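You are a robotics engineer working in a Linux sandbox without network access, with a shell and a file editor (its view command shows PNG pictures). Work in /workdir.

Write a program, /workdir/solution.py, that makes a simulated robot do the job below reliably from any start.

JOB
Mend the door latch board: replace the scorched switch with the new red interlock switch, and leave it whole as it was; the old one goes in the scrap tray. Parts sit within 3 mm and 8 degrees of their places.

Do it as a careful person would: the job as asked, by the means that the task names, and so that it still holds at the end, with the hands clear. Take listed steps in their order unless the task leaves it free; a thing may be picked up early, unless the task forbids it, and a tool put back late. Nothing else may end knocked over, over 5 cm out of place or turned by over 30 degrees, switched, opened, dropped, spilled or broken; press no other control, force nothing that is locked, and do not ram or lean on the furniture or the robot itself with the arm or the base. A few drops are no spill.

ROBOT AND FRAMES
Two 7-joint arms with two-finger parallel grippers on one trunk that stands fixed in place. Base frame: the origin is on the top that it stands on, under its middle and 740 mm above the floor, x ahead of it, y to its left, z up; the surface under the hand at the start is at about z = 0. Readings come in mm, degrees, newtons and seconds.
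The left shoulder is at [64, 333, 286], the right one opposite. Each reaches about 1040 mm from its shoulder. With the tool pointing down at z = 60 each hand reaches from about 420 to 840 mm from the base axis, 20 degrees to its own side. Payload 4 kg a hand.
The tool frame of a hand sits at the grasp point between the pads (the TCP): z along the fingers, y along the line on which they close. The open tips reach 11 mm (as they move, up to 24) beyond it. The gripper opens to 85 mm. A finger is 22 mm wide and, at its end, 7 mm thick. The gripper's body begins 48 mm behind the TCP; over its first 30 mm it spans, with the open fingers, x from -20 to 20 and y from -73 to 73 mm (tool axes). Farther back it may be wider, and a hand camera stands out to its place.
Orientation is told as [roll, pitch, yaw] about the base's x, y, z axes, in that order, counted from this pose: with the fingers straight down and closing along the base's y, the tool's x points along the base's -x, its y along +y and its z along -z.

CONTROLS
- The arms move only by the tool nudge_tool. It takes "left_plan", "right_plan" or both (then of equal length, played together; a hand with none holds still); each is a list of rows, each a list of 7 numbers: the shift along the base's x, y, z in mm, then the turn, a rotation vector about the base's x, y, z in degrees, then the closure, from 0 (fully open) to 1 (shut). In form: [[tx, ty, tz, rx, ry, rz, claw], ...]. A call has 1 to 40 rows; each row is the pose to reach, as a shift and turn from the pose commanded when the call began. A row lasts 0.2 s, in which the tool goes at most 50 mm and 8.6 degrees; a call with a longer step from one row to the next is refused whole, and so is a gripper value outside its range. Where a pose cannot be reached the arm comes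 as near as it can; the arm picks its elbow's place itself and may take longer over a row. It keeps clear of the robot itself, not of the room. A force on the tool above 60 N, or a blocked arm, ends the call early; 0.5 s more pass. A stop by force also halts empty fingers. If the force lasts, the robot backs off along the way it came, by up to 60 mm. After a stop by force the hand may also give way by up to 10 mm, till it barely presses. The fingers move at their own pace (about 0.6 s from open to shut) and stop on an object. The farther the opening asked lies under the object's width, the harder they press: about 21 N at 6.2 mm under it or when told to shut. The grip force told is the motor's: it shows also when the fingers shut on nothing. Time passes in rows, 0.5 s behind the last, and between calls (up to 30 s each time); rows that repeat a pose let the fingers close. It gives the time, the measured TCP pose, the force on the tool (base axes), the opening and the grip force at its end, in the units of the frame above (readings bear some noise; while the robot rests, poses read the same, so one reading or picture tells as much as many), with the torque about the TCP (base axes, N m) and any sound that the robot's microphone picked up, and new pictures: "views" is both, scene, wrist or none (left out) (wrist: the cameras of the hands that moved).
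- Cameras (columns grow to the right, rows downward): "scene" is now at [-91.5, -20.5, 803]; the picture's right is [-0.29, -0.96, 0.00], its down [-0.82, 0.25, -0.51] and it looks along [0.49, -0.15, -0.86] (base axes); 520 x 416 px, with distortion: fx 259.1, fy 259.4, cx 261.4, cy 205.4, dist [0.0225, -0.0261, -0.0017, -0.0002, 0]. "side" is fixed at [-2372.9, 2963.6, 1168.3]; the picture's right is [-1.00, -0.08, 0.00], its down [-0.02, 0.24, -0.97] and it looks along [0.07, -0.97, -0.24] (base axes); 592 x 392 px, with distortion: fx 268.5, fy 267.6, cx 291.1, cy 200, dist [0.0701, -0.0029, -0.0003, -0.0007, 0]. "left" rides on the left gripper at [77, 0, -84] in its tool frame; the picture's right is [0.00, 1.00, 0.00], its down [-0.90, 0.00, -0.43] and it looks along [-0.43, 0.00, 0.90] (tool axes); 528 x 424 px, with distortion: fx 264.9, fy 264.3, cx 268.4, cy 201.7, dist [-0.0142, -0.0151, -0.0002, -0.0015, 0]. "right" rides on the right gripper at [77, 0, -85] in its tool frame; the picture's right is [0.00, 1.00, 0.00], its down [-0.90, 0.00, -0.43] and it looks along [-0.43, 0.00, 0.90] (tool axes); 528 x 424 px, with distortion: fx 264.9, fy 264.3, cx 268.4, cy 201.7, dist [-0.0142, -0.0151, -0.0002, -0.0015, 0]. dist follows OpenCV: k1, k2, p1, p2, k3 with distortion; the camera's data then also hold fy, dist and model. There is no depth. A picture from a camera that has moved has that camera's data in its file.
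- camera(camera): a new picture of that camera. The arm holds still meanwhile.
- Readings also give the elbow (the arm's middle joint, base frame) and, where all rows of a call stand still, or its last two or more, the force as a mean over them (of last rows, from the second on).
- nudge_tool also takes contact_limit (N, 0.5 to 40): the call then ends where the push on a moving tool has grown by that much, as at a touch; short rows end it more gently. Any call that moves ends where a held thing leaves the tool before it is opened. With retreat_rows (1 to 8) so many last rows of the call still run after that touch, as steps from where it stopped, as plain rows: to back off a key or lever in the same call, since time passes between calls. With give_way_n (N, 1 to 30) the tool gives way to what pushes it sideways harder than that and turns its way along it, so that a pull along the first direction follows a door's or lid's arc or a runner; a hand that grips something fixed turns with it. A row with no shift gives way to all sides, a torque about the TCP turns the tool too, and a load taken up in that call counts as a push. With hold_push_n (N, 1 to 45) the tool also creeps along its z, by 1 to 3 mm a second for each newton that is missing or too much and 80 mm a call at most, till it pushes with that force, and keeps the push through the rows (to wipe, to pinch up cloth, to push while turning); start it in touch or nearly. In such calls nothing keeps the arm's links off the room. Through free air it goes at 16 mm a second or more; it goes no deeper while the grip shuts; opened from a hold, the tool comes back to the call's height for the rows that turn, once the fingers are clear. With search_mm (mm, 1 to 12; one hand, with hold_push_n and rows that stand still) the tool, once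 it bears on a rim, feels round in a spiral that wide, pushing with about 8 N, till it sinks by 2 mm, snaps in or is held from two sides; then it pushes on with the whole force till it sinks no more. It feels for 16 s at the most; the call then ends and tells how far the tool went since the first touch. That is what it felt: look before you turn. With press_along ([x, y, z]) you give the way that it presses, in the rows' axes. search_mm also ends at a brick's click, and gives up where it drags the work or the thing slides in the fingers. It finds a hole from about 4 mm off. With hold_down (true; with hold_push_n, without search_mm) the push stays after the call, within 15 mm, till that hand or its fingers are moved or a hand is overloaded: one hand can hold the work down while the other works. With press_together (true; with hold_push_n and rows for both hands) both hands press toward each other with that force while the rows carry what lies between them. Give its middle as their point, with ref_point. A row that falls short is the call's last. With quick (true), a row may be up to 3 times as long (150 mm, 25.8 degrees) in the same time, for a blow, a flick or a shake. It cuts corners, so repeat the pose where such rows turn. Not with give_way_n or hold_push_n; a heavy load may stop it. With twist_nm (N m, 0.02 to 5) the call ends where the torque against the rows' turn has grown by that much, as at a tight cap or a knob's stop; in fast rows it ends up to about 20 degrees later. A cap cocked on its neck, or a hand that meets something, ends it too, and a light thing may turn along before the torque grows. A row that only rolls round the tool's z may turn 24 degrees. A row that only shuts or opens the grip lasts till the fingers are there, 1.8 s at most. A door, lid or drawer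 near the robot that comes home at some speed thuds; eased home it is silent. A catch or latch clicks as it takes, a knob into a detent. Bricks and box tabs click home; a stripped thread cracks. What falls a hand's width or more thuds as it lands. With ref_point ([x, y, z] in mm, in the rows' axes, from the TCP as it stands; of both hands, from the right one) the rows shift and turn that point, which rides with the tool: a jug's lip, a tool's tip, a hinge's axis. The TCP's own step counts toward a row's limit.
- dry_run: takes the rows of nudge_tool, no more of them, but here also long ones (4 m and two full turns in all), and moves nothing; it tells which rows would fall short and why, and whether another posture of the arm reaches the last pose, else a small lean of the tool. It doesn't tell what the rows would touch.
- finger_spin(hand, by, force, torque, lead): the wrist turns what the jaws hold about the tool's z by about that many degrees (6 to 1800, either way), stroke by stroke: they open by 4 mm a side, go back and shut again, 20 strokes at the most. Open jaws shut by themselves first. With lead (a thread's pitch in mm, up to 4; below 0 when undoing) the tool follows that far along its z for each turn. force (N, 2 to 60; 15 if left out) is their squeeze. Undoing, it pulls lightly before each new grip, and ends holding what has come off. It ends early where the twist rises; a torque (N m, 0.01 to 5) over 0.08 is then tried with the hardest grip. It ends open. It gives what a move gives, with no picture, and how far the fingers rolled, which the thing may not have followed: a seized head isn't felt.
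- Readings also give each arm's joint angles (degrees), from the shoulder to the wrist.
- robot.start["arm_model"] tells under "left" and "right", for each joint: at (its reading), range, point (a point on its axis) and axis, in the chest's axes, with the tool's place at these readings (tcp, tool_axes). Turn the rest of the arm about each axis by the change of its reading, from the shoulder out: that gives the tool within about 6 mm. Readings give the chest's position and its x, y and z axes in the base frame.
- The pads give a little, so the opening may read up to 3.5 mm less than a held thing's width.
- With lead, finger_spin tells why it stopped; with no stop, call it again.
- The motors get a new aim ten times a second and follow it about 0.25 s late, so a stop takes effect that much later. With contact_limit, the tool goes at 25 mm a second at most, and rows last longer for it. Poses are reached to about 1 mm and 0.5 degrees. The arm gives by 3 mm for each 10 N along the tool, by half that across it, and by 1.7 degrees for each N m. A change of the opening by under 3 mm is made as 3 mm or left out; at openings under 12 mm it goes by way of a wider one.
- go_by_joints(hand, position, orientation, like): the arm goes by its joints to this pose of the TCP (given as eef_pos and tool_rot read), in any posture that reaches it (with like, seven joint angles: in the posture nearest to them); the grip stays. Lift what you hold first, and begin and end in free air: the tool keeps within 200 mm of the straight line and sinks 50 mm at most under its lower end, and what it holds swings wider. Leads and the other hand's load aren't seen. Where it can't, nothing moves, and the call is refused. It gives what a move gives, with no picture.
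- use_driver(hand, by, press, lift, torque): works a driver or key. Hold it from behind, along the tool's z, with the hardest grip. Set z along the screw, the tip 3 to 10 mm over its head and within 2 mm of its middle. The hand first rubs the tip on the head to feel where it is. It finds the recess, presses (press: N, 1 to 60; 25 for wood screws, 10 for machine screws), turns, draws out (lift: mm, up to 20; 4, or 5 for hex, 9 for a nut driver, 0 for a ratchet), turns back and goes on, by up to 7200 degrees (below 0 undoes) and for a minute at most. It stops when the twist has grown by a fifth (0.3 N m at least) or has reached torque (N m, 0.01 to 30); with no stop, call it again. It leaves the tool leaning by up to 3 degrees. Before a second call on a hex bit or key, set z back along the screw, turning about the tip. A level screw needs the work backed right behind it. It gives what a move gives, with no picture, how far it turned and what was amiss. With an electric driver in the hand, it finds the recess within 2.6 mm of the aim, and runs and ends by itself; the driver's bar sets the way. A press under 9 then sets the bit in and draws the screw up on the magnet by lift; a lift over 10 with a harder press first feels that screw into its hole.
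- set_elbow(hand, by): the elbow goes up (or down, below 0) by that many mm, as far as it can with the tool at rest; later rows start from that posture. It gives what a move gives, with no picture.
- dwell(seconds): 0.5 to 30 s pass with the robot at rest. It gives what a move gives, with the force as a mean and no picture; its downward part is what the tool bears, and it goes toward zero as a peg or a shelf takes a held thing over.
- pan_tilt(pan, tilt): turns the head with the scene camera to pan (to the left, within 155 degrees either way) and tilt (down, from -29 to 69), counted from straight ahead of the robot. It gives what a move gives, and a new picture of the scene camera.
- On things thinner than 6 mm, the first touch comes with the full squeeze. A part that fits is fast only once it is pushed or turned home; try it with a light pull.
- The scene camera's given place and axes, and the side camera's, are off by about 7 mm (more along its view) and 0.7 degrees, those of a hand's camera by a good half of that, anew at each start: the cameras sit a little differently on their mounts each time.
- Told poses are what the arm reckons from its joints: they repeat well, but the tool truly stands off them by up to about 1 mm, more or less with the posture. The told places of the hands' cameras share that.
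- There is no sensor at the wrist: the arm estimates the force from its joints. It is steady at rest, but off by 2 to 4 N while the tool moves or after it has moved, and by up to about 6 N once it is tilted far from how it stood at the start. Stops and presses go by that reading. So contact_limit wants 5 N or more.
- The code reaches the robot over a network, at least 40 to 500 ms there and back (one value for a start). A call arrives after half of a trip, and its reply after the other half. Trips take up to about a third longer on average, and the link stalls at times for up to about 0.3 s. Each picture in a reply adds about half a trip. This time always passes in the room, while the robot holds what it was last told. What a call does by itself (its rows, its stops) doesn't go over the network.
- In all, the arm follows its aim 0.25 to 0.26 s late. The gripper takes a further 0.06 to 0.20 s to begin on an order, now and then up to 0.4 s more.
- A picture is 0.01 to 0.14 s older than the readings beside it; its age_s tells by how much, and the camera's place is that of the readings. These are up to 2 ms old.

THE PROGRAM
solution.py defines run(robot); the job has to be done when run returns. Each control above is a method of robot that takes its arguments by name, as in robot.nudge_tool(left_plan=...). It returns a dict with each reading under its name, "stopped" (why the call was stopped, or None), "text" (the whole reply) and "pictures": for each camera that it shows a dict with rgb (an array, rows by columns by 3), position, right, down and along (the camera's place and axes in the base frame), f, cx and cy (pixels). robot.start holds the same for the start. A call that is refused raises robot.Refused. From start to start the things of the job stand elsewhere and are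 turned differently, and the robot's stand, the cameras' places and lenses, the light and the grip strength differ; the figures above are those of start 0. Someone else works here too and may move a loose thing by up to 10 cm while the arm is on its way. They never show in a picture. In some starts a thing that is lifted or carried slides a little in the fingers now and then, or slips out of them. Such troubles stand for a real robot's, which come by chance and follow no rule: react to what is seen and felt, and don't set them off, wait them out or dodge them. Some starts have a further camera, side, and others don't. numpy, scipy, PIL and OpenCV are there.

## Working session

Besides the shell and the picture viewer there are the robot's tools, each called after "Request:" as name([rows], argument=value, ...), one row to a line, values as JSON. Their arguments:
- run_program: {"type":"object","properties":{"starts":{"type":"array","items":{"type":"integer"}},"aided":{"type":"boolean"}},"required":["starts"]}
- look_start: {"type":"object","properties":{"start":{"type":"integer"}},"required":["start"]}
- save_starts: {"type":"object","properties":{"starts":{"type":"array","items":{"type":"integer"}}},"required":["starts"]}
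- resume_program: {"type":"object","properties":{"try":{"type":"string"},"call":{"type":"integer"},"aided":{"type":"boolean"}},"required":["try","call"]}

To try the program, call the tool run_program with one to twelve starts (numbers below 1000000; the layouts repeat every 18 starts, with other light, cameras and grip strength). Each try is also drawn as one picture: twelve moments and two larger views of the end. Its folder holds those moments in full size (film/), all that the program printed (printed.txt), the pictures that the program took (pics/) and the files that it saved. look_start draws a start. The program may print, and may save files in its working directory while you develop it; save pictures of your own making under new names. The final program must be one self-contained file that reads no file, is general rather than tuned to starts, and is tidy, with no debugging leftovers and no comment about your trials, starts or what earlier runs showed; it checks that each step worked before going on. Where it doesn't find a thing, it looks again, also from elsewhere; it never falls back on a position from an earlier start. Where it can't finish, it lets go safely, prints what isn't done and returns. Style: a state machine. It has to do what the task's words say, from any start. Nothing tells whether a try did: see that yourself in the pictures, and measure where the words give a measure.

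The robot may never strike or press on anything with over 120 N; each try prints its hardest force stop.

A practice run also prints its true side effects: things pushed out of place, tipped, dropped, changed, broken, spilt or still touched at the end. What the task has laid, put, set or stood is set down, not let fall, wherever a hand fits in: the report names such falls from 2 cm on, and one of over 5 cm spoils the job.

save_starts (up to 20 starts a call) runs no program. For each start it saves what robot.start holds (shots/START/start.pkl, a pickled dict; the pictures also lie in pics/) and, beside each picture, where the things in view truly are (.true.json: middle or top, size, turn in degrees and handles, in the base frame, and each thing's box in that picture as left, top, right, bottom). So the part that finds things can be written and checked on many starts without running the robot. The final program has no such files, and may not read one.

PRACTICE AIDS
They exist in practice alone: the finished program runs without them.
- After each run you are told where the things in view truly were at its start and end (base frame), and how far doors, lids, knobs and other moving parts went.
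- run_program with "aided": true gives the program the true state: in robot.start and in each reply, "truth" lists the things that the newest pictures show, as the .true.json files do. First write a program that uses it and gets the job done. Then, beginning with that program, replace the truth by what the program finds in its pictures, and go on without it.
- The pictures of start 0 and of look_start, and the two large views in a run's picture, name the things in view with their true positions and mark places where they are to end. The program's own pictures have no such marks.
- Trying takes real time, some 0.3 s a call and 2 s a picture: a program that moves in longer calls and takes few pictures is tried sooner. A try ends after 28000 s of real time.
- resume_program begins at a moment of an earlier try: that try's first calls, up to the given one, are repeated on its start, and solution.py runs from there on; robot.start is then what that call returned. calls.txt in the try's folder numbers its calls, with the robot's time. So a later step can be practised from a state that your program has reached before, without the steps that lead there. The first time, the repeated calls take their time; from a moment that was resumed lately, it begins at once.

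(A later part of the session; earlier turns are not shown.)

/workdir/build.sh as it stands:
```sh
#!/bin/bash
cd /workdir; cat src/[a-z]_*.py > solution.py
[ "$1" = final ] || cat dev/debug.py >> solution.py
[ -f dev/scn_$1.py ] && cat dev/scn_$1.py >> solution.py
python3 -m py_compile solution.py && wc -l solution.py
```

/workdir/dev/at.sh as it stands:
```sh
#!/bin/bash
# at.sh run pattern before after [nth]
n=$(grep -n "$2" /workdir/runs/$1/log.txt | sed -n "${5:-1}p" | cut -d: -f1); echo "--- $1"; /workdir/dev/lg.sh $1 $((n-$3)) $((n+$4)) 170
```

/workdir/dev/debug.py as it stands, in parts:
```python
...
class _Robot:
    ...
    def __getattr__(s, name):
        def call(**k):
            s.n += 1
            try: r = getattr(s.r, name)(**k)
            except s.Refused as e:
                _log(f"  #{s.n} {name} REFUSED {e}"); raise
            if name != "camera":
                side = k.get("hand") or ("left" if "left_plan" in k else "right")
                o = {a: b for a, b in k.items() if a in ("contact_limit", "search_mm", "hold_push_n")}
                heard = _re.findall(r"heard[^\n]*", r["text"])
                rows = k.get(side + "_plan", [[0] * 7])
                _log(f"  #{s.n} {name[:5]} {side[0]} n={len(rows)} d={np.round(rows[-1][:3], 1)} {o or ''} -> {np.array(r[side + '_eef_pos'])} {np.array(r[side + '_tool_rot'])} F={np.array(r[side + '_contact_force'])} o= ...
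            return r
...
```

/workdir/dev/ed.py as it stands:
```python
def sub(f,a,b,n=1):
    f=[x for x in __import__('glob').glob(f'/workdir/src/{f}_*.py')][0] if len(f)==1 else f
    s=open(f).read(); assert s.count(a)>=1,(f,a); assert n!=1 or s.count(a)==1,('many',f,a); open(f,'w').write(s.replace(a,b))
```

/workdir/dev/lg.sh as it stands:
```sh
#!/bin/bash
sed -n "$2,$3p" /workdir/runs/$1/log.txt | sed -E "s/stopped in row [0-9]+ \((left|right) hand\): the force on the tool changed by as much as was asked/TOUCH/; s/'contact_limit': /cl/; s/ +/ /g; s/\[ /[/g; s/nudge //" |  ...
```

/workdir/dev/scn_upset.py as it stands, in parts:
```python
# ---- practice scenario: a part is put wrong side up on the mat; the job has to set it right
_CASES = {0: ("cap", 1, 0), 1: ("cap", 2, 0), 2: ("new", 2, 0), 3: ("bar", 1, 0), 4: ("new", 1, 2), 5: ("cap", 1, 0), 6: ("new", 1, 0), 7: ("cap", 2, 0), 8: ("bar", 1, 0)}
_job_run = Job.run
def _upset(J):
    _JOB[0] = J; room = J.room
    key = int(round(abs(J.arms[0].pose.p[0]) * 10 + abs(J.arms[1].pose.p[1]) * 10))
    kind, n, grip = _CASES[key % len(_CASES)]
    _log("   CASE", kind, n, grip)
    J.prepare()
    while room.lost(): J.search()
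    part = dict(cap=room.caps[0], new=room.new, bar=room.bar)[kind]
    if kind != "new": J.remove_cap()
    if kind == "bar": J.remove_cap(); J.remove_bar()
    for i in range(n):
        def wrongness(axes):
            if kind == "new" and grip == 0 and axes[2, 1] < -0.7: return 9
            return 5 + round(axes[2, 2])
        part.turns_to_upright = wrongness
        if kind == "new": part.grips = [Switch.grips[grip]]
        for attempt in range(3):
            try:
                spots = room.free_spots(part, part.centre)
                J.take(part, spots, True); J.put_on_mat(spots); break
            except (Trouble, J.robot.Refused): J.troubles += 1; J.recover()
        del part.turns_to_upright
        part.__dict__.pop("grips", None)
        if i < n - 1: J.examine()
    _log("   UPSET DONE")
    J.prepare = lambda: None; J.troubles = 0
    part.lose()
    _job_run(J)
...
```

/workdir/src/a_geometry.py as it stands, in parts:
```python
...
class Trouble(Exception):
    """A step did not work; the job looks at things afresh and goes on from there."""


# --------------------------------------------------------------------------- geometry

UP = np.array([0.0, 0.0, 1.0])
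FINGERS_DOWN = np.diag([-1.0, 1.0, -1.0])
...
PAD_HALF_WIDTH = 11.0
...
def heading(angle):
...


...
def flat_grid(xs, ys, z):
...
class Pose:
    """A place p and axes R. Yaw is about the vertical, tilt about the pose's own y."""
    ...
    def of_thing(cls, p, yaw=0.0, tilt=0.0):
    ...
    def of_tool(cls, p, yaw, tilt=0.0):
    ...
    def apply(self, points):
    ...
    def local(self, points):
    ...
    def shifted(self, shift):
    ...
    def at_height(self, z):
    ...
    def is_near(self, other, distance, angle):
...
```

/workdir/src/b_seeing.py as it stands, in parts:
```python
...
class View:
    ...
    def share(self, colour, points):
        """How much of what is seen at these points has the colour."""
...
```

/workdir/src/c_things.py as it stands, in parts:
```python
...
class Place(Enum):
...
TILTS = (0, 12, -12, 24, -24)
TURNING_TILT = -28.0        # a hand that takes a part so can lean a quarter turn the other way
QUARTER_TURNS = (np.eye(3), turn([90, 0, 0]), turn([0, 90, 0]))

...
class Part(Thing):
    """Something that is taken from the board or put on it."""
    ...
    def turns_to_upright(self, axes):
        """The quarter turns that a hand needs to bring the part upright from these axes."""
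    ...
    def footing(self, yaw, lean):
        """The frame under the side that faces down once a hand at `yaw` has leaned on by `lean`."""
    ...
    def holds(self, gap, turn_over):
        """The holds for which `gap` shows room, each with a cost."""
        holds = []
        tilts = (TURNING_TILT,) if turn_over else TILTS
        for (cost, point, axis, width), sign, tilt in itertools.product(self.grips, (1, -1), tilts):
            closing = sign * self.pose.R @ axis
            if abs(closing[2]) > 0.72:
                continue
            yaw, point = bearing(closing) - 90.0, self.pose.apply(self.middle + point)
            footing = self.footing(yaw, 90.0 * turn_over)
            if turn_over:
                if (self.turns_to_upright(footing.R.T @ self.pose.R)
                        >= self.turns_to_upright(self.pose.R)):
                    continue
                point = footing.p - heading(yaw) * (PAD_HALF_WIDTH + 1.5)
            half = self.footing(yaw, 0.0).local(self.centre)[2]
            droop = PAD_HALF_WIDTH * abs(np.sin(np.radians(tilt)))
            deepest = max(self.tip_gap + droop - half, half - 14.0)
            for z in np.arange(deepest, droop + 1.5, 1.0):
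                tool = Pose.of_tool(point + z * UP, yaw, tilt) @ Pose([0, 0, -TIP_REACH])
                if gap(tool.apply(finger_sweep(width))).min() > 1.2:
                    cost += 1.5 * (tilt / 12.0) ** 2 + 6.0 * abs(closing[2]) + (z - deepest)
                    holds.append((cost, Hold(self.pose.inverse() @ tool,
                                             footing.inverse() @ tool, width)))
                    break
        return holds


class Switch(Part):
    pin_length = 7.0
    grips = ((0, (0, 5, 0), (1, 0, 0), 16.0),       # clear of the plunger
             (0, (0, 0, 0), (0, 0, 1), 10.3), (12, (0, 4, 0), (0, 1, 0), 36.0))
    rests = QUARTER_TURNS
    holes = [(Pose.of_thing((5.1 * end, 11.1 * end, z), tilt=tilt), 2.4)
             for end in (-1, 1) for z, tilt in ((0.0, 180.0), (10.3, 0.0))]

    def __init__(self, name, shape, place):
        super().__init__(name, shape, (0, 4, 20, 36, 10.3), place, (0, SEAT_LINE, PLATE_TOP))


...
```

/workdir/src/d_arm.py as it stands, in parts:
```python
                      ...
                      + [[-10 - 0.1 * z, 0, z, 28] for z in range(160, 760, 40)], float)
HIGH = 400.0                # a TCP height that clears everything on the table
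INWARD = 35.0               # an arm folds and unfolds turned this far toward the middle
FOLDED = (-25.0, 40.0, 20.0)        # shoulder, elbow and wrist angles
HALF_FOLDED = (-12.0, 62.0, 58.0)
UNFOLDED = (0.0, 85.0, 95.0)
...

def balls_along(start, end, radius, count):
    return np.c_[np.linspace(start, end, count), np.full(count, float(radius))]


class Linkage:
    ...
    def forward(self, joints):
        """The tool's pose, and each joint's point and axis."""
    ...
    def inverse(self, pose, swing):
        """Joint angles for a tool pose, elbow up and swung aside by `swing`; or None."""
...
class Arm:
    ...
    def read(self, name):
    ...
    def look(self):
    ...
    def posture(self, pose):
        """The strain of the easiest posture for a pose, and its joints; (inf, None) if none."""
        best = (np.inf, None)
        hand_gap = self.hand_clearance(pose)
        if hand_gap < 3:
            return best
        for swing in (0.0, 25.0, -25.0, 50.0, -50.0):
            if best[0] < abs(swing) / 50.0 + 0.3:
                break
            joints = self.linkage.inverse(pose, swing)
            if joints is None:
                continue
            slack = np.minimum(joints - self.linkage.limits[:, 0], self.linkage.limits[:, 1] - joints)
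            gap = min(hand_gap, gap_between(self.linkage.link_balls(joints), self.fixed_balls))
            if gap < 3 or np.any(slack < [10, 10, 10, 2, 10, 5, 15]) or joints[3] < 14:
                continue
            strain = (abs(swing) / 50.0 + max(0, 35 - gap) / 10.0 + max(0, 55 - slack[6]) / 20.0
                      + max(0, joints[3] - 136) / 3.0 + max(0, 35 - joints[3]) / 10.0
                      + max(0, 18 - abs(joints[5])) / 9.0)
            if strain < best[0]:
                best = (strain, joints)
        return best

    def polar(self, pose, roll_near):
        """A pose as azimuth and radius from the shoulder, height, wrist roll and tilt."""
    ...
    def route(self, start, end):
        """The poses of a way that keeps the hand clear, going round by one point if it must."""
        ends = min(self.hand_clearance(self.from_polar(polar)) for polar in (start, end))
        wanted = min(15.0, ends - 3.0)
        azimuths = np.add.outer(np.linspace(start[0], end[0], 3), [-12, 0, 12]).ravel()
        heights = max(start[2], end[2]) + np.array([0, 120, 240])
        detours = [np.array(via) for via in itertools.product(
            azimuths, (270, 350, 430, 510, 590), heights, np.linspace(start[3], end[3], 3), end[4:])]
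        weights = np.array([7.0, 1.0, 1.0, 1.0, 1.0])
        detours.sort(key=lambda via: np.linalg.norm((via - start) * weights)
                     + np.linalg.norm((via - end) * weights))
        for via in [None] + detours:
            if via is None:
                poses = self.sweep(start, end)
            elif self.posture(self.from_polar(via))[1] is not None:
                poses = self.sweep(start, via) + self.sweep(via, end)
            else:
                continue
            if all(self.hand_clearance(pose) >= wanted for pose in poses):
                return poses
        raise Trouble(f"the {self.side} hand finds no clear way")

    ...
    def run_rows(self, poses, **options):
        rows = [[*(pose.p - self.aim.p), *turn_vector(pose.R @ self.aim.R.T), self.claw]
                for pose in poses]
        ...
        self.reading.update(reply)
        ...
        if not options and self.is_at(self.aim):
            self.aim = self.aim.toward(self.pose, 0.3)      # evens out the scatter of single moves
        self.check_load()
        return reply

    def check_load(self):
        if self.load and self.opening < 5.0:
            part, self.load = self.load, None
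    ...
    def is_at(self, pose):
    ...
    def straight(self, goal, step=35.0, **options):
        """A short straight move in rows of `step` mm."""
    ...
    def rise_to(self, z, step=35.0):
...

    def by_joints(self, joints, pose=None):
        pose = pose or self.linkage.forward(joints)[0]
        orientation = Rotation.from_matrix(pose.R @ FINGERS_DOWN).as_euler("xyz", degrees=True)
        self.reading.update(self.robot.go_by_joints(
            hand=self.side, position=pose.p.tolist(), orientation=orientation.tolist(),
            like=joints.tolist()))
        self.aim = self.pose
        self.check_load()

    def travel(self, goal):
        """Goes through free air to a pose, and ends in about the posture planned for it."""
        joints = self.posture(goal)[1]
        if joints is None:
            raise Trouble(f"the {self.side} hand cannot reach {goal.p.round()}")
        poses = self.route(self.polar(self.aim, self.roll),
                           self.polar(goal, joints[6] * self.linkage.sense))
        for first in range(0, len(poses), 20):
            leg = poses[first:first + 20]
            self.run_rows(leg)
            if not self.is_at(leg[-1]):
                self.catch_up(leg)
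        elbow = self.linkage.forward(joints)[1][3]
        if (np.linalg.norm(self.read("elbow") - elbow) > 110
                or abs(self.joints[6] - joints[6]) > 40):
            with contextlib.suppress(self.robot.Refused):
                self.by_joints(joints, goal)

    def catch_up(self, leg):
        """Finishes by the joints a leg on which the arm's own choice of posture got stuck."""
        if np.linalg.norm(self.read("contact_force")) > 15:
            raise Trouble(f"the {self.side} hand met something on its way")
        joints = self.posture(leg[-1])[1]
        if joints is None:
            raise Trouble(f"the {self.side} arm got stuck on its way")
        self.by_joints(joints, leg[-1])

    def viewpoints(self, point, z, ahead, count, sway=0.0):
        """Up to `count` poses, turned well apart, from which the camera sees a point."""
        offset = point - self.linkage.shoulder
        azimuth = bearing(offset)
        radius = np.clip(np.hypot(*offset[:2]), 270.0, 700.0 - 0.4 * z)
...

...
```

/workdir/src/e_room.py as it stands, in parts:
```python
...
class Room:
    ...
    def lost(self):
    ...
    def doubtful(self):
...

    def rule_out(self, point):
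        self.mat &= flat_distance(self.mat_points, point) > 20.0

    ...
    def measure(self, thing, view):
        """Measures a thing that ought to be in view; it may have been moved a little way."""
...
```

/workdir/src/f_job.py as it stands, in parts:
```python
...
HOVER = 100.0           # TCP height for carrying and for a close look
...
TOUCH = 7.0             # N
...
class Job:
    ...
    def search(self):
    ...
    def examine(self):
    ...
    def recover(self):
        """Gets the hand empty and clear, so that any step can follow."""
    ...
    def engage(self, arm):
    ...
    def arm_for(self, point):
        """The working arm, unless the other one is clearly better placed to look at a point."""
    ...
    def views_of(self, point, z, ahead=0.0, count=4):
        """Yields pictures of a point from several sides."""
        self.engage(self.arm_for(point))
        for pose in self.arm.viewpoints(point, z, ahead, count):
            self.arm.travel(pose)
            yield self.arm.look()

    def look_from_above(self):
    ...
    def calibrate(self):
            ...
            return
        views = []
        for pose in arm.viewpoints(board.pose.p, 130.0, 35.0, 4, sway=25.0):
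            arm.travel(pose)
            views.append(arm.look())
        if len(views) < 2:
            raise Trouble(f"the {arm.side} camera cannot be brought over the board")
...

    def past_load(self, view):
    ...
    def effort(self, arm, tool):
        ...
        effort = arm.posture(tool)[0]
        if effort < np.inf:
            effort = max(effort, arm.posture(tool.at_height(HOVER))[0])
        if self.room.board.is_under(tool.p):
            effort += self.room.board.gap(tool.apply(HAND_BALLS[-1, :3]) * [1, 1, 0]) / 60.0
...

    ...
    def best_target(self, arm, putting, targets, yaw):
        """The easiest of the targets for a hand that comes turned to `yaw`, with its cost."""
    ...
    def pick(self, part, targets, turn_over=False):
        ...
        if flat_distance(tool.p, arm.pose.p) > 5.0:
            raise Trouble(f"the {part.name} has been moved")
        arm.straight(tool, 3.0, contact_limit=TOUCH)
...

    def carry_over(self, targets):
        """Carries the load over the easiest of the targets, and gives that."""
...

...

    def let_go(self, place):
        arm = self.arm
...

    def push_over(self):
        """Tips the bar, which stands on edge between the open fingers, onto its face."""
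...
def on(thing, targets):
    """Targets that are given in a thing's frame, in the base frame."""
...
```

```bash
cd /workdir && dev/at.sh 020_start3 "slipped out" 6 32 3; grep -n "" runs/020_start3/calls.txt | tail -12 | cut -c1-200
```

```text
--- 020_start3
 look v078 left [194.7 -303.2 45.6] y121.5 t0.0
 fit SWITCH [191.49 -298.73 0. ] y-148.3 t-0.0 d=[-0.4 0.25 0. ] dy=0.35 sup=0.75
 #293 l n=7 d=[-0.4 0.3 -19.8] {cl7.0} -> [194.2 -302.6 25.8] [-0.1 -0.1 121.5] F=[-0.3 -0.3 0.2] o=25.2 
 #294 l n=4 d=[0. 0. 0.] -> [194. -302.8 26.1] [-0.1 0. 122. ] F=[-0.2 -0.6 0.7] o=16.0 
 #295 l n=4 d=[0. 0. 6.] {cl35.0} -> [193.8 -303.2 32.5] [-0.1 0. 122. ] F=[-0.7 -1.1 0.1] o=16.0 
 #296 l n=7 d=[0. 0. 67.8] -> [193.5 -303.1 91.2] [-0.1 0.1 122. ] F=[0.6 0.8 -0.1] o=0.0 stopped in row 7 (left hand): the held thing left the tool; the commanded pose i
!! the red interlock switch slipped out of the fingers
== recover t=660.1 cpu=183
 #297 l n=4 d=[0. 0. 0.] -> [193.6 -303.1 91.2] [-0.1 0. 122. ] F=[0.3 0.7 -0.2] o=20.0 
 #298 l n=1 d=[0. 0. 8.8] -> [193.6 -302.5 100. ] [-0.1 0. 122. ] F=[-0.6 1.2 0.1] o=20.0 
== search t=662.6 cpu=183
 #299 l n=16 d=[-9.6 37.9 130. ] -> [183.6 -265.3 230.6] [0.3 -0.1 -123.5] F=[-1.6 0.2 1.8] o=20.0 
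 #300 go_by l n=1 d=[0 0 0] -> [184.5 -264.7 229.8] [0. 0. -123.1] F=[-1.5 -0.4 0. ] o=20.0 
 look v079 left [184.5 -264.7 229.8] y-123.1 t0.0
 spot ['SWITCH'] 1.00 [192.51 -300.57 0. ] y30.0 t-0.0
== examine t=669.6 cpu=184
 #302 l n=4 d=[0. 0. 0.] -> [184.1 -264.7 229.5] [0. 0. -123.1] F=[-1.2 -0.4 0.5] o=84.8 
 #303 l n=4 d=[32.7 1.8 -147.7] -> [216.9 -263.3 82.6] [-0.1 0. -123.1] F=[-0.5 0.5 -0.1] o=84.8 
 look v080 left [216.9 -263.3 82.6] y-123.1 t0.0
 #305 l n=9 d=[20.4 -40. -0.2] -> [237.2 -302.8 82.4] [0. 0. 176.9] F=[-1.5 -0.4 0.3] o=84.8 
 look v081 left [237.2 -302.8 82.4] y176.9 t0.0
 #307 l n=5 d=[-7.2 -22.2 -0.1] -> [229.6 -325. 81.6] [0. 0.2 146.8] F=[-0.7 -0.2 0.8] o=84.8 
 look v082 left [229.6 -325. 81.6] y146.8 t0.2
 #309 l n=8 d=[-40. -20.4 0.1] -> [193.3 -343.7 81.9] [-0.1 0. 92.8] F=[-1.6 0.9 1.3] o=84.8 
 #310 go_by_joints REFUSED it found no way there; nothing moved
== recover t=680.9 cpu=184
 #311 l n=2 d=[0. 0. 18.] -> [193.6 -343.9 100.7] [-0.1 0.1 92.9] F=[0. 1. 1.4] o=84.8 
== examine t=682.2 cpu=184
 #312 l n=20 d=[27.1 82.6 -18. ] -> [221.1 -260.8 81.8] [0.2 -0.1 -117.3] F=[-1. -0.5 -0.1] o=84.8 
 #313 go_by l n=1 d=[0 0 0] -> [216.9 -262.6 82.2] [-0.1 0.3 -123.3] F=[-1.7 -0.6 0.1] o=84.8 
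 look v083 left [216.9 -262.6 82.2] y-123.3 t0.3
 #315 l n=8 d=[20.5 -40.4 -0.2] -> [237.5 -302.9 82.1] [0.2 -0.3 177.1] F=[-1.1 1. 1.9] o=84.8 
 look v084 left [237.5 -302.9 82.1] y177.1 t-0.3
 #317 l n=5 d=[-7.3 -22.2 -0. ] -> [229.6 -325.9 81. ] [-0.1 -0.4 146.8] F=[-1.2 0.9 0.6] o=84.8 
 look v085 left [229.6 -325.9 81. ] y146.8 t-0.4
 #319 l n=8 d=[-40. -20.1 0.3] -> [193.2 -343.8 81.9] [-0.1 -0.2 92.1] F=[-1.1 0.3 1.5] o=84.8 
 #320 go_by_joints REFUSED it found no way there; nothing moved
== recover t=695.1 cpu=184
 #321 l n=2 d=[0. 0. 18.] -> [193.5 -343.9 100.5] [-0.1 -0.2 92.2] F=[-0.6 -0.6 2.3] o=84.8 
319:319 699.5 s nudge_tool
320:320 700.7 s nudge_tool
321:321 701.6 s nudge_tool
322:322 702.9 s nudge_tool
323:323 703.7 s nudge_tool
324:324 704.9 s nudge_tool
325:325 705.8 s nudge_tool
326:326 707.0 s nudge_tool
327:327 708.3 s nudge_tool
328:328 709.6 s nudge_tool
329:329 710.7 s nudge_tool
330:330 711.9 s nudge_tool
```

View /workdir/runs/020_start7/film.png

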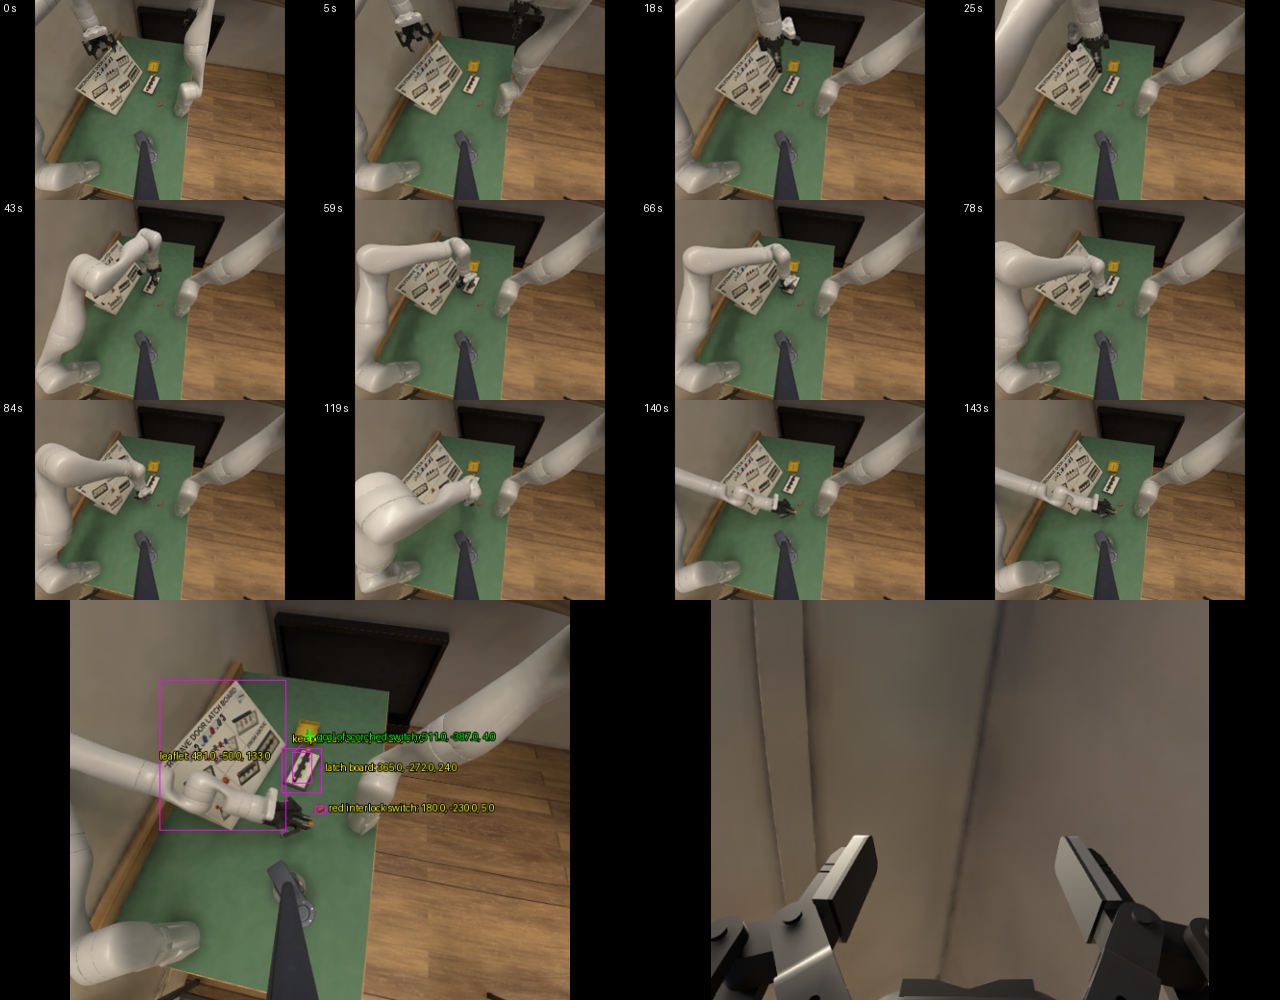

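```bash
cd /workdir && dev/lg.sh 020_start3 72 82 230; echo ...; dev/lg.sh 020_start3 108 121 230;  echo ...; dev/lg.sh 020_start3 140 168 200; dev/at.sh 020_start15 "has been moved" 8 12; grep -E "EXAM|!!|== set|UPSET" runs/020_start{1,15}/log.txt | cut -c1-200
```

```text
 #46 l n=7 d=[0. 0. 64.2] -> [176.6 -55.4 99.8] [-0.2 -28.1 30.2] F=[0.4 0.6 1.1] o=17.6 
 #47 l n=13 d=[-55.6 -72.8 0.1] -> [127.7 -120.3 98.5] [-0.6 50.3 55.4] F=[-0.7 -0.1 -1.2] o=17.6 stopped in row 13 (left hand): the arm was blocked (upper arm on something outside); the commanded pose is now the measured one 
 #48 go_by l n=1 d=[0 0 0] -> [134.6 -122.1 95.1] [-2.8 49.8 54.5] F=[-1.3 -0.6 -0.5] o=17.6 stopped (left hand): the arm was blocked (upper arm on something outside); the commanded pose is now the measured one 
 #49 go_by_joints REFUSED it found no way there; nothing moved
 look v015 left [134.6 -122.1 95.1] y56.6 t49.8
 #51 l n=5 d=[-13.5 -6.5 -41.4] -> [133.3 -123.8 95.5] [-4.2 50.1 53.1] F=[-1. -0.5 -0.1] o=17.6 stopped in row 2 (left hand): the arm was blocked (upper arm on something outside); the commanded pose is now the measured one 
 #52 l n=40 d=[-12.2 -4.8 -78.8] {cl7.0} -> [131.1 -126.1 92.3] [-6.3 50.4 50.8] F=[-0.5 -0.6 -0.3] o=17.6 stopped in row 5 (left hand): the arm was blocked (upper arm on something outside); the commanded pose is now the measured 
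!! the retainer cap found no footing
== recover t=129.3 cpu=88
 #53 l n=1 d=[0. 0. 7.7] -> [131.4 -125.7 99.6] [-6.3 50.4 50.9] F=[-0.6 0.3 -1.2] o=17.6 
 #54 l n=3 d=[-68.6 -40.2 0.1] -> [62.4 -166.4 100.2] [0.2 61.9 60.3] F=[-0.5 1.2 0.6] o=17.6 
...
 #73 l n=2 d=[2.5 -0.6 -50.2] -> [58.6 -174.2 49.4] [-0.1 -28. -120. ] F=[-0.4 -0.2 1. ] o=27.6 
 look v021 left [58.6 -174.2 49.4] y-120.0 t-28.0
 fit CAP [50.62 -189. 0. ] y0.0 t-0.0 d=[-0.85 -1.45 0. ] dy=0.00 sup=0.78
 #75 l n=7 d=[-0.7 -1.5 -19.9] {cl7.0} -> [58.6 -176.1 29.1] [-0.1 -28. -120. ] F=[-0.9 -0.4 1.6] o=27.6 
 #76 l n=4 d=[0. 0. 0.] -> [58.5 -176.3 29.4] [0.4 -27.7 -120.2] F=[-0.5 -0.3 0.8] o=17.6 
 #77 l n=4 d=[0. 0. 6.] {cl35.0} -> [58.5 -176.2 35.9] [0.4 -27.8 -120.2] F=[-0.3 -1.3 -0.2] o=17.6 
 #78 l n=7 d=[0. 0. 64.4] -> [58.5 -175.5 100.8] [0.4 -27.7 -120.2] F=[-0.9 -0.7 -0.6] o=17.6 
 #79 l n=20 d=[135.8 -57.2 0. ] -> [194. -233.1 100.6] [0.4 50.7 116.9] F=[-0.5 0.8 2.1] o=17.6 
 #80 l n=6 d=[-65.4 8. -0.3] -> [128.3 -225.3 99.9] [-0.2 62.3 89.3] F=[0.2 -0.3 0.6] o=17.6 
 #81 go_by_joints REFUSED it found no way there; nothing moved
 look v022 left [128.3 -225.3 99.9] y89.5 t62.3
 #83 l n=5 d=[0.1 0.1 -46.1] -> [128.5 -225.3 72.9] [-0.3 62.3 89.3] F=[-0.4 0.1 0.6] o=0.0 stopped in row 4 (left hand): the held thing left the tool; the commanded pose is now the measured one 
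!! the retainer cap slipped out of the fingers
== recover t=232.9 cpu=137
...
 #99 l n=2 d=[-0.6 -1.7 -50.1] -> [130.6 -199.2 49.9] [-0.1 -28.1 -91.7] F=[-0.3 -1.2 1.1] o=27.6 
 look v027 left [130.6 -199.2 49.9] y-91.7 t-28.1
 fit CAP [129.1 -209.33 8.92] y-67.0 t-43.0 d=[-0.17 -1.03 0. ] dy=0.27 sup=0.98
 #101 l n=7 d=[-0.5 -1.1 -20.1] {cl7.0} -> [129.1 -200.3 30.1] [-0.1 -28.1 -91.3] F=[-0.5 -1.5 0.2] o=27.6 
 #102 l n=4 d=[0. 0. 0.] -> [129.2 -200.3 30.1] [-0.1 -28.1 -91.2] F=[-0.6 -1.6 0.2] o=17.6 
 #103 l n=3 d=[0. 0. 6.] {cl35.0} -> [129.2 -201.3 35.6] [-0.1 -28.1 -91.2] F=[-1.3 -0.8 0.2] o=17.6 
 #104 l n=7 d=[0. 0. 64.2] -> [129.5 -200.7 100.4] [0. -28.1 -91.3] F=[-0.3 -2. 0.5] o=17.6 
 #105 l n=20 d=[26.1 21.7 0. ] -> [155.1 -178.8 99.9] [0.1 33.7 133. ] F=[0.8 -0.7 1.5] o=17.6 
 #106 l n=12 d=[-94.9 -17.3 -0.1] -> [59.9 -195.4 99.6] [0. 61.9 59.8] F=[-1.5 1.3 -0.5] o=0.0 stopped in row 12 (left hand): the held thing left the tool; the commanded pose is now the measured one 
!! the retainer cap slipped out of the fingers
== recover t=279.7 cpu=141
 #107 l n=4 d=[0. 0. 0.] -> [60.4 -195.4 99.6] [0. 61.9 59.8] F=[-1.5 1.4 -0.6] o=20.0 
 #108 l n=20 d=[93.7 22.4 0.4] -> [154.5 -173.3 100.8] [-0.1 -28.1 169. ] F=[-1.1 -0.7 -0.5] o=20.0 
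 #109 l n=10 d=[-97.3 -27.5 -0.2] -> [56.2 -200.7 100.3] [0.1 -28. -120.3] F=[-1.8 -1.6 0.3] o=20.0 
 #110 l n=4 d=[0. 0. 0.] -> [56.5 -200.8 99.8] [0.2 -28.1 -120.4] F=[-1.1 -1. -0.4] o=28.0 
 look v028 left [56.5 -200.8 99.8] y-120.3 t-28.1
 fit CAP [45.37 -218.39 75.57] y59.7 t0.0 d=[-3.75 -4.76 0. ] dy=0.00 sup=0.27
 spot ['CAP'] 0.32 [74.62 -209.13 75.57] y0.0 t-0.0
 fit CAP [45.37 -218.39 75.57] y59.7 t0.0 d=[-3.75 -4.76 0. ] dy=0.00 sup=0.27
!! the retainer cap is not where it was
== recover t=292.6 cpu=142
 #112 l n=4 d=[0. 0. 0.] -> [56.6 -200.7 99.8] [0.2 -28.1 -120.4] F=[-1.2 -1. -0.4] o=32.0 
 #113 l n=1 d=[0.2 0.1 0.1] -> [56.5 -200.7 99.8] [0.2 -28.1 -120.4] F=[-1.2 -1. -0.4] o=32.0 
 #114 l n=4 d=[0. 0. 0.] -> [56.6 -200.8 99.8] [-0.1 -27.7 -120.2] F=[-1.3 -1.1 -0.5] o=28.0 
 look v029 left [56.6 -200.8 99.8] y-120.2 t-27.7
 fit CAP [44.85 -219.48 75.57] y59.7 t0.0 d=[-4.26 -5.86 0. ] dy=0.00 sup=0.22
 spot ['CAP'] 0.32 [74.62 -210.63 75.57] y0.0 t-0.0
 fit CAP [44.85 -219.48 75.57] y59.7 t0.0 d=[-4.26 -5.86 0. ] dy=0.00 sup=0.22
!! the retainer cap is not where it was
--- 020_start15
 #136 r n=4 d=[0. 0. 0.] -> [194.8 233. 100. ] [0. 0.1 -110.1] F=[-0.7 0.4 -1.5] o=25.9 
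 look v040 right [194.8 233. 100. ] y-110.1 t0.1
 fit SWITCH [197.3 227.02 0. ] y-26.0 t-0.0 d=[4.51 -0.69 0. ] dy=-5.97 sup=0.84
 #138 r n=2 d=[4.7 -1. -53.8] -> [199.6 232.1 45.9] [0.1 -0.2 -116.1] F=[0. -0.2 -0.2] o=25.9 
 look v041 right [199.6 232.1 45.9] y-116.1 t-0.2
 fit SWITCH [197.3 227.02 0. ] y-26.0 t-0.0 d=[0. 0. 0.] dy=0.00 sup=0.00
 spot ['SWITCH'] 0.99 [153.8 273.52 0. ] y10.0 t-0.0
 fit SWITCH [155.2 274.23 0. ] y5.3 t-0.0 d=[1.4 0.7 0. ] dy=-4.71 sup=0.81
!! the red interlock switch has been moved
== recover t=314.5 cpu=66
 #140 r n=4 d=[0. 0. 0.] -> [199.3 231.8 46.9] [0.1 -0.1 -116. ] F=[0.1 -0.2 -0.3] o=30.0 
 #141 r n=6 d=[0. 0. 53.7] -> [199.6 231.3 100.3] [0.1 0. -116. ] F=[0.4 0.4 -1.3] o=30.0 
== fit_switch t=319.0 cpu=66
 #142 r n=5 d=[-44.3 42.6 -0.1] -> [155.1 274.5 100. ] [0.1 12. -84.8] F=[0. -1.8 -0.6] o=30.0 
 #143 r n=4 d=[0. 0. 0.] -> [155. 274.2 99.8] [0. 12. -84.9] F=[0. -2. -0.7] o=25.9 
 look v042 right [155. 274.2 99.8] y-84.9 t12.0
 fit SWITCH [155.2 274.23 0. ] y5.3 t-0.0 d=[-0. 0. 0.] dy=-0.00 sup=0.14
 spot ['SWITCH'] 0.97 [146.2 284.73 0. ] y10.0 t-0.0
 fit SWITCH [144.8 284.85 0. ] y6.9 t-0.0 d=[-1.4 0.12 0. ] dy=-3.07 sup=0.98
 #145 r n=2 d=[-10.3 10.5 -52. ] -> [153.1 276.8 88.8] [0. 12. -84.4] F=[1.4 0.9 -0.5] o=25.9 
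 look v043 right [153.1 276.8 88.8] y-84.4 t12.0
runs/020_start1/log.txt:!! the fingers did not get hold of the red interlock switch
runs/020_start1/log.txt:!! the fingers did not get hold of the red interlock switch
runs/020_start1/log.txt:!! the fingers did not get hold of the red interlock switch
runs/020_start1/log.txt:   UPSET DONE
runs/020_start1/log.txt:    EXAM v019 red interlock switch c=[98.4 27.5  5.2] up=[-0.  0.  1.] LOOSE sup=0.86 truth c=[96.0, 25.0, 5.0] tilt=0 err=3.5
runs/020_start15/log.txt:!! the keeper bar is not where it was
runs/020_start15/log.txt:!! the keeper bar is not where it was
runs/020_start15/log.txt:!! the keeper bar is not where it was
runs/020_start15/log.txt:   UPSET DONE
runs/020_start15/log.txt:    EXAM v031 keeper bar c=[  85.6 -163.3    5. ] up=[-0. -0.  1.] LOOSE sup=0.97 truth c=[86.0, -163.0, 5.0] tilt=0 err=0.5
runs/020_start15/log.txt:!! the red interlock switch has been moved
runs/020_start15/log.txt:!! the red interlock switch has been moved
```

```bash
cd /workdir && dev/at.sh 020_start1 "did not get hold" 5 1; dev/at.sh 020_start15 "bar is not where" 8 1; grep -l "blocked" runs/*/log.txt; grep -c "go_by" runs/019*/log.txt | tr '\n' ' '; python3 - <<'EOF'
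import pickle
d=pickle.load(open('/workdir/shots/0/start.pkl','rb')); print(d['arm_model']['left']['range'])
EOF
```

```text
--- 020_start1
 #28 r n=2 d=[-1.6 4.6 -51.4] -> [114.9 21.6 48. ] [0. -28.3 153. ] F=[0.5 1.8 -0.1] o=45.9 
 look v010 right [114.9 21.6 48. ] y153.0 t-28.3
 fit SWITCH [100.45 29.32 0. ] y153.8 t-0.0 d=[-0.32 -0.14 0. ] dy=0.54 sup=0.86
 #30 r n=7 d=[-0.2 0.2 -19.8] {cl7.0} -> [114.5 22.2 28.8] [0. -28.3 154. ] F=[0.6 0.6 -0.5] o=45.9 
 #31 r n=4 d=[0. 0. 0.] -> [114.9 22.3 28.8] [0. -28.3 154. ] F=[0.9 0.8 -0.8] o=28.1 
!! the fingers did not get hold of the red interlock switch
== recover t=85.8 cpu=26
--- 020_start15
 #73 l n=4 d=[0. 0. 0.] -> [113.7 -212.2 100.5] [0.1 -28.2 -60.4] F=[-1.6 -2.4 -1.9] o=25.1 
 look v021 left [113.7 -212.2 100.5] y-60.4 t-28.2
 fit BAR [85.48 -162.21 0. ] y-60.4 t-0.0 d=[-1. 1.63 0. ] dy=-0.08 sup=0.75
 #75 l n=2 d=[-1.1 1.7 -51.7] -> [113.1 -210.3 48.5] [-0.4 -27.8 -60.1] F=[-1. -2.2 -1.7] o=25.1 
 look v022 left [113.1 -210.3 48.5] y-60.3 t-27.8
 fit BAR [85.18 -161.37 0. ] y-60.4 t-0.0 d=[-0.31 0.84 0. ] dy=0.08 sup=0.42
 spot ['BAR'] 0.66 [89.48 -168.21 0. ] y120.0 t-0.0
 fit BAR [85.16 -161.34 0. ] y-60.3 t-0.0 d=[-4.33 6.87 0. ] dy=-0.35 sup=0.42
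!! the keeper bar is not where it was
== recover t=188.8 cpu=53
runs/020_start3/log.txt
runs/020_start4/log.txt
runs/020_start7/log.txt
runs/019_start0/log.txt:15 runs/019_start1/log.txt:4 runs/019_start15/log.txt:17 runs/019_start2/log.txt:16 runs/019_start21/log.txt:7 runs/019_start23/log.txt:4 runs/019_start27/log.txt:5 runs/019_start7/log.txt:25 [[-175.0, 175.0], [-126.0, 126.0], [-175.0, 175.0], [2.0, 145.0], [-175.0, 175.0], [-117.0, 117.0], [-175.0, 175.0]]
```

```bash
cd /workdir && python3 - <<'EOF'
exec(open('dev/ed.py').read())
sub('a','''    """A step did not work; the job looks at things afresh and goes on from there."""
''','''    """A step did not work; the job looks at things afresh and goes on from there."""


class OutOfReach(Trouble):
    """An arm found no posture or no way for a pose; it has touched nothing."""
''')
sub('c','''TURNING_TILT = -28.0        # a hand that takes a part so can lean a quarter turn the other way
''','''TURNING_LEAN = 80.0         # a part that is put down turned so far settles on its next side
''')
sub('c','''        tilts = (TURNING_TILT,) if turn_over else TILTS
''','''        tilts = (min(TILTS),) if turn_over else TILTS
''')
sub('c','''            footing = self.footing(yaw, 90.0 * turn_over)
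            if turn_over:
                if (self.turns_to_upright(footing.R.T @ self.pose.R)
                        >= self.turns_to_upright(self.pose.R)):
                    continue
                point = footing.p - heading(yaw) * (PAD_HALF_WIDTH + 1.5)
            half = self.footing(yaw, 0.0).local(self.centre)[2]
            droop = PAD_HALF_WIDTH * abs(np.sin(np.radians(tilt)))
            deepest = max(self.tip_gap + droop - half, half - 14.0)
''','''            footing = self.footing(yaw, TURNING_LEAN * turn_over)
            turns_left = self.turns_to_upright(footing.R.T @ self.pose.R)
            if turn_over and turns_left >= self.turns_to_upright(self.pose.R):
                continue
            half = self.footing(yaw, 0.0).local(self.centre)[2]
            droop = PAD_HALF_WIDTH * abs(np.sin(np.radians(tilt)))
            deepest = max((self.tip_gap if self.upright else Part.tip_gap) + droop - half, half - 14.0)
''')
sub('c','''             (0, (0, 0, 0), (0, 0, 1), 10.3), (12, (0, 4, 0), (0, 1, 0), 36.0))''','''             (0, (0, 0, 0), (0, 0, 1), 10.3))''')
sub('d','''HIGH = 400.0                # a TCP height that clears everything on the table
''','''HIGH = 400.0                # a TCP height that clears everything on the table
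STEEP = 30.0                # beyond this tilt the arm, left to itself, swings its elbow wide
LEAN_HEIGHT = 150.0         # where the hand leans into and out of a steep tilt
''')
sub('d','''def balls_along(''','''def is_steep(tool):
    return abs(tool.tilt) > STEEP


def levelled(tool):
    return Pose.of_tool(tool.p, tool.yaw) if is_steep(tool) else tool


def balls_along(''')
sub('d','''        for swing in (0.0, 25.0, -25.0, 50.0, -50.0):
''','''        for swing in (0.0,) if is_steep(pose) else (0.0, 25.0, -25.0, 50.0, -50.0):
''')
sub('d','raise Trouble(f"the {self.side} hand finds no clear way")','raise OutOfReach(f"the {self.side} hand finds no clear way")')
sub('d','''        self.check_load()
        return reply
''','''        self.check_load()
        if reply["stopped"] and not options:
            raise Trouble(f"the {self.side} arm met something on its way")
        return reply
''')
s=open('src/d_arm.py').read()
a=s.index('    def by_joints('); b=s.index('    def viewpoints(')
s=s[:a]+'''    def by_joints(self, joints, pose=None):
        pose = pose or self.linkage.forward(joints)[0]
        orientation = Rotation.from_matrix(pose.R @ FINGERS_DOWN).as_euler("xyz", degrees=True)
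        try:
            reply = self.robot.go_by_joints(hand=self.side, position=pose.p.tolist(),
                                            orientation=orientation.tolist(), like=joints.tolist())
        except self.robot.Refused as refusal:
            raise OutOfReach(f"the {self.side} arm cannot go to {pose.p.round()}") from refusal
        self.reading.update(reply)
        self.aim = self.pose
        self.check_load()
        if reply["stopped"]:
            raise Trouble(f"the {self.side} arm met something on its way")

    def joints_for(self, pose):
        joints = self.posture(pose)[1]
        if joints is None:
            raise OutOfReach(f"the {self.side} hand cannot reach {pose.p.round()}")
        return joints

    def lean_to(self, pose):
        """Leans the hand over a pose by the joints, so that the elbow stays up."""
        self.rise_to(LEAN_HEIGHT, 10.0)
        pose = pose.at_height(self.aim.p[2])
        self.by_joints(self.joints_for(pose), pose)

    def travel(self, goal):
        """Goes through free air to a pose, and ends in about the posture planned for it."""
        joints = self.joints_for(goal)
        if is_steep(self.aim):
            self.lean_to(levelled(self.aim))
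        poses = self.route(self.polar(self.aim, self.roll),
                           self.polar(goal, joints[6] * self.linkage.sense))
        for begin in range(0, len(poses), 20):
            leg = poses[begin:begin + 20]
            self.run_rows(leg)
            if not self.is_at(leg[-1]):         # the arm's own choice of posture got stuck
                self.by_joints(self.joints_for(leg[-1]), leg[-1])
        elbow = self.linkage.forward(joints)[1][3]
        if (np.linalg.norm(self.read("elbow") - elbow) > 110
                or abs(self.joints[6] - joints[6]) > 40):
            with contextlib.suppress(OutOfReach):
                self.by_joints(joints, goal)

    def look_from(self, poses):
        """Yields a view from each pose, or from as near to it as the hand gets."""
        for pose in poses:
            with contextlib.suppress(OutOfReach):
                self.travel(pose)
            yield self.look()

'''+s[b:]
open('src/d_arm.py','w').write(s)
sub('f','''        """Yields pictures of a point from several sides."""
        self.engage(self.arm_for(point))
        for pose in self.arm.viewpoints(point, z, ahead, count):
            self.arm.travel(pose)
            yield self.arm.look()
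''','''        """Views of a point from several sides, each taken when it is asked for."""
        self.engage(self.arm_for(point))
        return self.arm.look_from(self.arm.viewpoints(point, z, ahead, count))
''')
sub('f','''        views = []
        for pose in arm.viewpoints(board.pose.p, 130.0, 35.0, 4, sway=25.0):
            arm.travel(pose)
            views.append(arm.look())
''','''        views = list(arm.look_from(arm.viewpoints(board.pose.p, 130.0, 35.0, 4, sway=25.0)))
''')
sub('f','''        if effort < np.inf:
            effort = max(effort, arm.posture(tool.at_height(HOVER))[0])
''','''        high = tool.at_height(LEAN_HEIGHT)
        for pose in [levelled(tool).at_height(HOVER)] + [high, levelled(high)] * int(is_steep(tool)):
            if effort < np.inf:
                effort = max(effort, arm.posture(pose)[0])
''')
sub('f','raise Trouble(f"the {part.name} has been moved")','raise Trouble(f"the hand is not over the {part.name}")')
s=open('src/f_job.py').read()
a=s.index('    def carry_over('); b=s.index('    def let_go(')
s=s[:a]+'''    def easiest(self, targets):
        """The target to which the load is brought most easily."""
        arm = self.arm
        target = self.best_target(arm, arm.hold.inverse(), targets, arm.pose.yaw)[1]
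        if target is None:
            raise OutOfReach(f"the {arm.side} hand finds no place for the {arm.load.name}")
        return target

    def carry_over(self, target):
        """Carries the load over a target, and gives the view from there."""
        self.arm.travel(levelled(target @ self.arm.hold.inverse()).at_height(HOVER))
        return self.arm.look()

    def carry_to(self, thing, targets):
        """Carries the load over one of these poses in a thing's frame; gives it, and the view."""
        for _ in range(4):
            before, target = thing.pose, self.easiest(on(thing, targets))
            view = self.carry_over(target)
            self.room.measure(thing, self.past_load(view))
            if thing.pose.is_near(before, 15.0, 10.0):
                return before.inverse() @ target, view
        raise Trouble(f"the {thing.name} does not stay put")

    def put_on_mat(self, spots, topple=False):
        part, target = self.arm.load, self.easiest(spots)
        self.room.use_up(target.p)
        view = self.past_load(self.carry_over(target))
        length, width = part.halves[0, :2] + 18.0
        area = flat_grid(np.arange(-length, length, 2.0), np.arange(-width, width, 2.0), 0.0)
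        if view.share("green", target.apply(area)) < 0.93:
            raise Trouble(f"the place meant for the {part.name} is not free")
        self.set_down(target)
        self.let_go(Place.LOOSE)
        if topple:
            self.push_over()
        view = self.look_from_above()
        if not part.doubtful:
            self.room.measure(part, view)

    def set_down(self, target):
        """Lowers the load till it rests on the target's floor."""
        arm, part = self.arm, self.arm.load
        tool = target @ arm.hold.inverse()
        if is_steep(tool):
            arm.lean_to(tool)
        arm.straight(tool.at_height(min(tool.p[2] + 30.0, arm.aim.p[2])), 10.0)
        touch = arm.straight(tool.shifted(-7.0 * UP), 2.0, contact_limit=TOUCH)
        rest = arm.pose @ arm.hold
        if not touch["stopped"] or rest.p[2] > target.p[2] + 12.0:
            raise Trouble(f"the {part.name} found no footing")
        part.pose = Pose.of_thing(rest.p, rest.yaw).at_height(target.p[2])

'''+s[b:]
open('src/f_job.py','w').write(s)
sub('e','def rule_out(self, point):\n','def use_up(self, point):\n        """A place for laying a part down is tried only once."""\n')
sub('/workdir/dev/scn_upset.py','4: ("new", 1, 2)','4: ("new", 2, 0)')
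sub('/workdir/dev/scn_upset.py','''        if kind == "new": part.grips = [Switch.grips[grip]]
''','''        global TILTS
        tilts = TILTS
        if kind == "bar": TILTS = (-10,); part.grips = part.grips[:1]
''')
sub('/workdir/dev/scn_upset.py','''        del part.turns_to_upright
''','''        del part.turns_to_upright; TILTS = tilts
''')
sub('/workdir/dev/scn_upset.py','''J.troubles += 1; J.recover()
''','''
                J.troubles += 1; J.recover()
                while room.lost(): J.search()
                while room.doubtful(): J.examine()
''')
sub('/workdir/dev/debug.py','''o={r[side + '_opening']} ''','''o={r[side + '_opening']} el={r[side + '_elbow'][2]:.0f} ''')
EOF
./build.sh upset
```

```text
1836 solution.py
```

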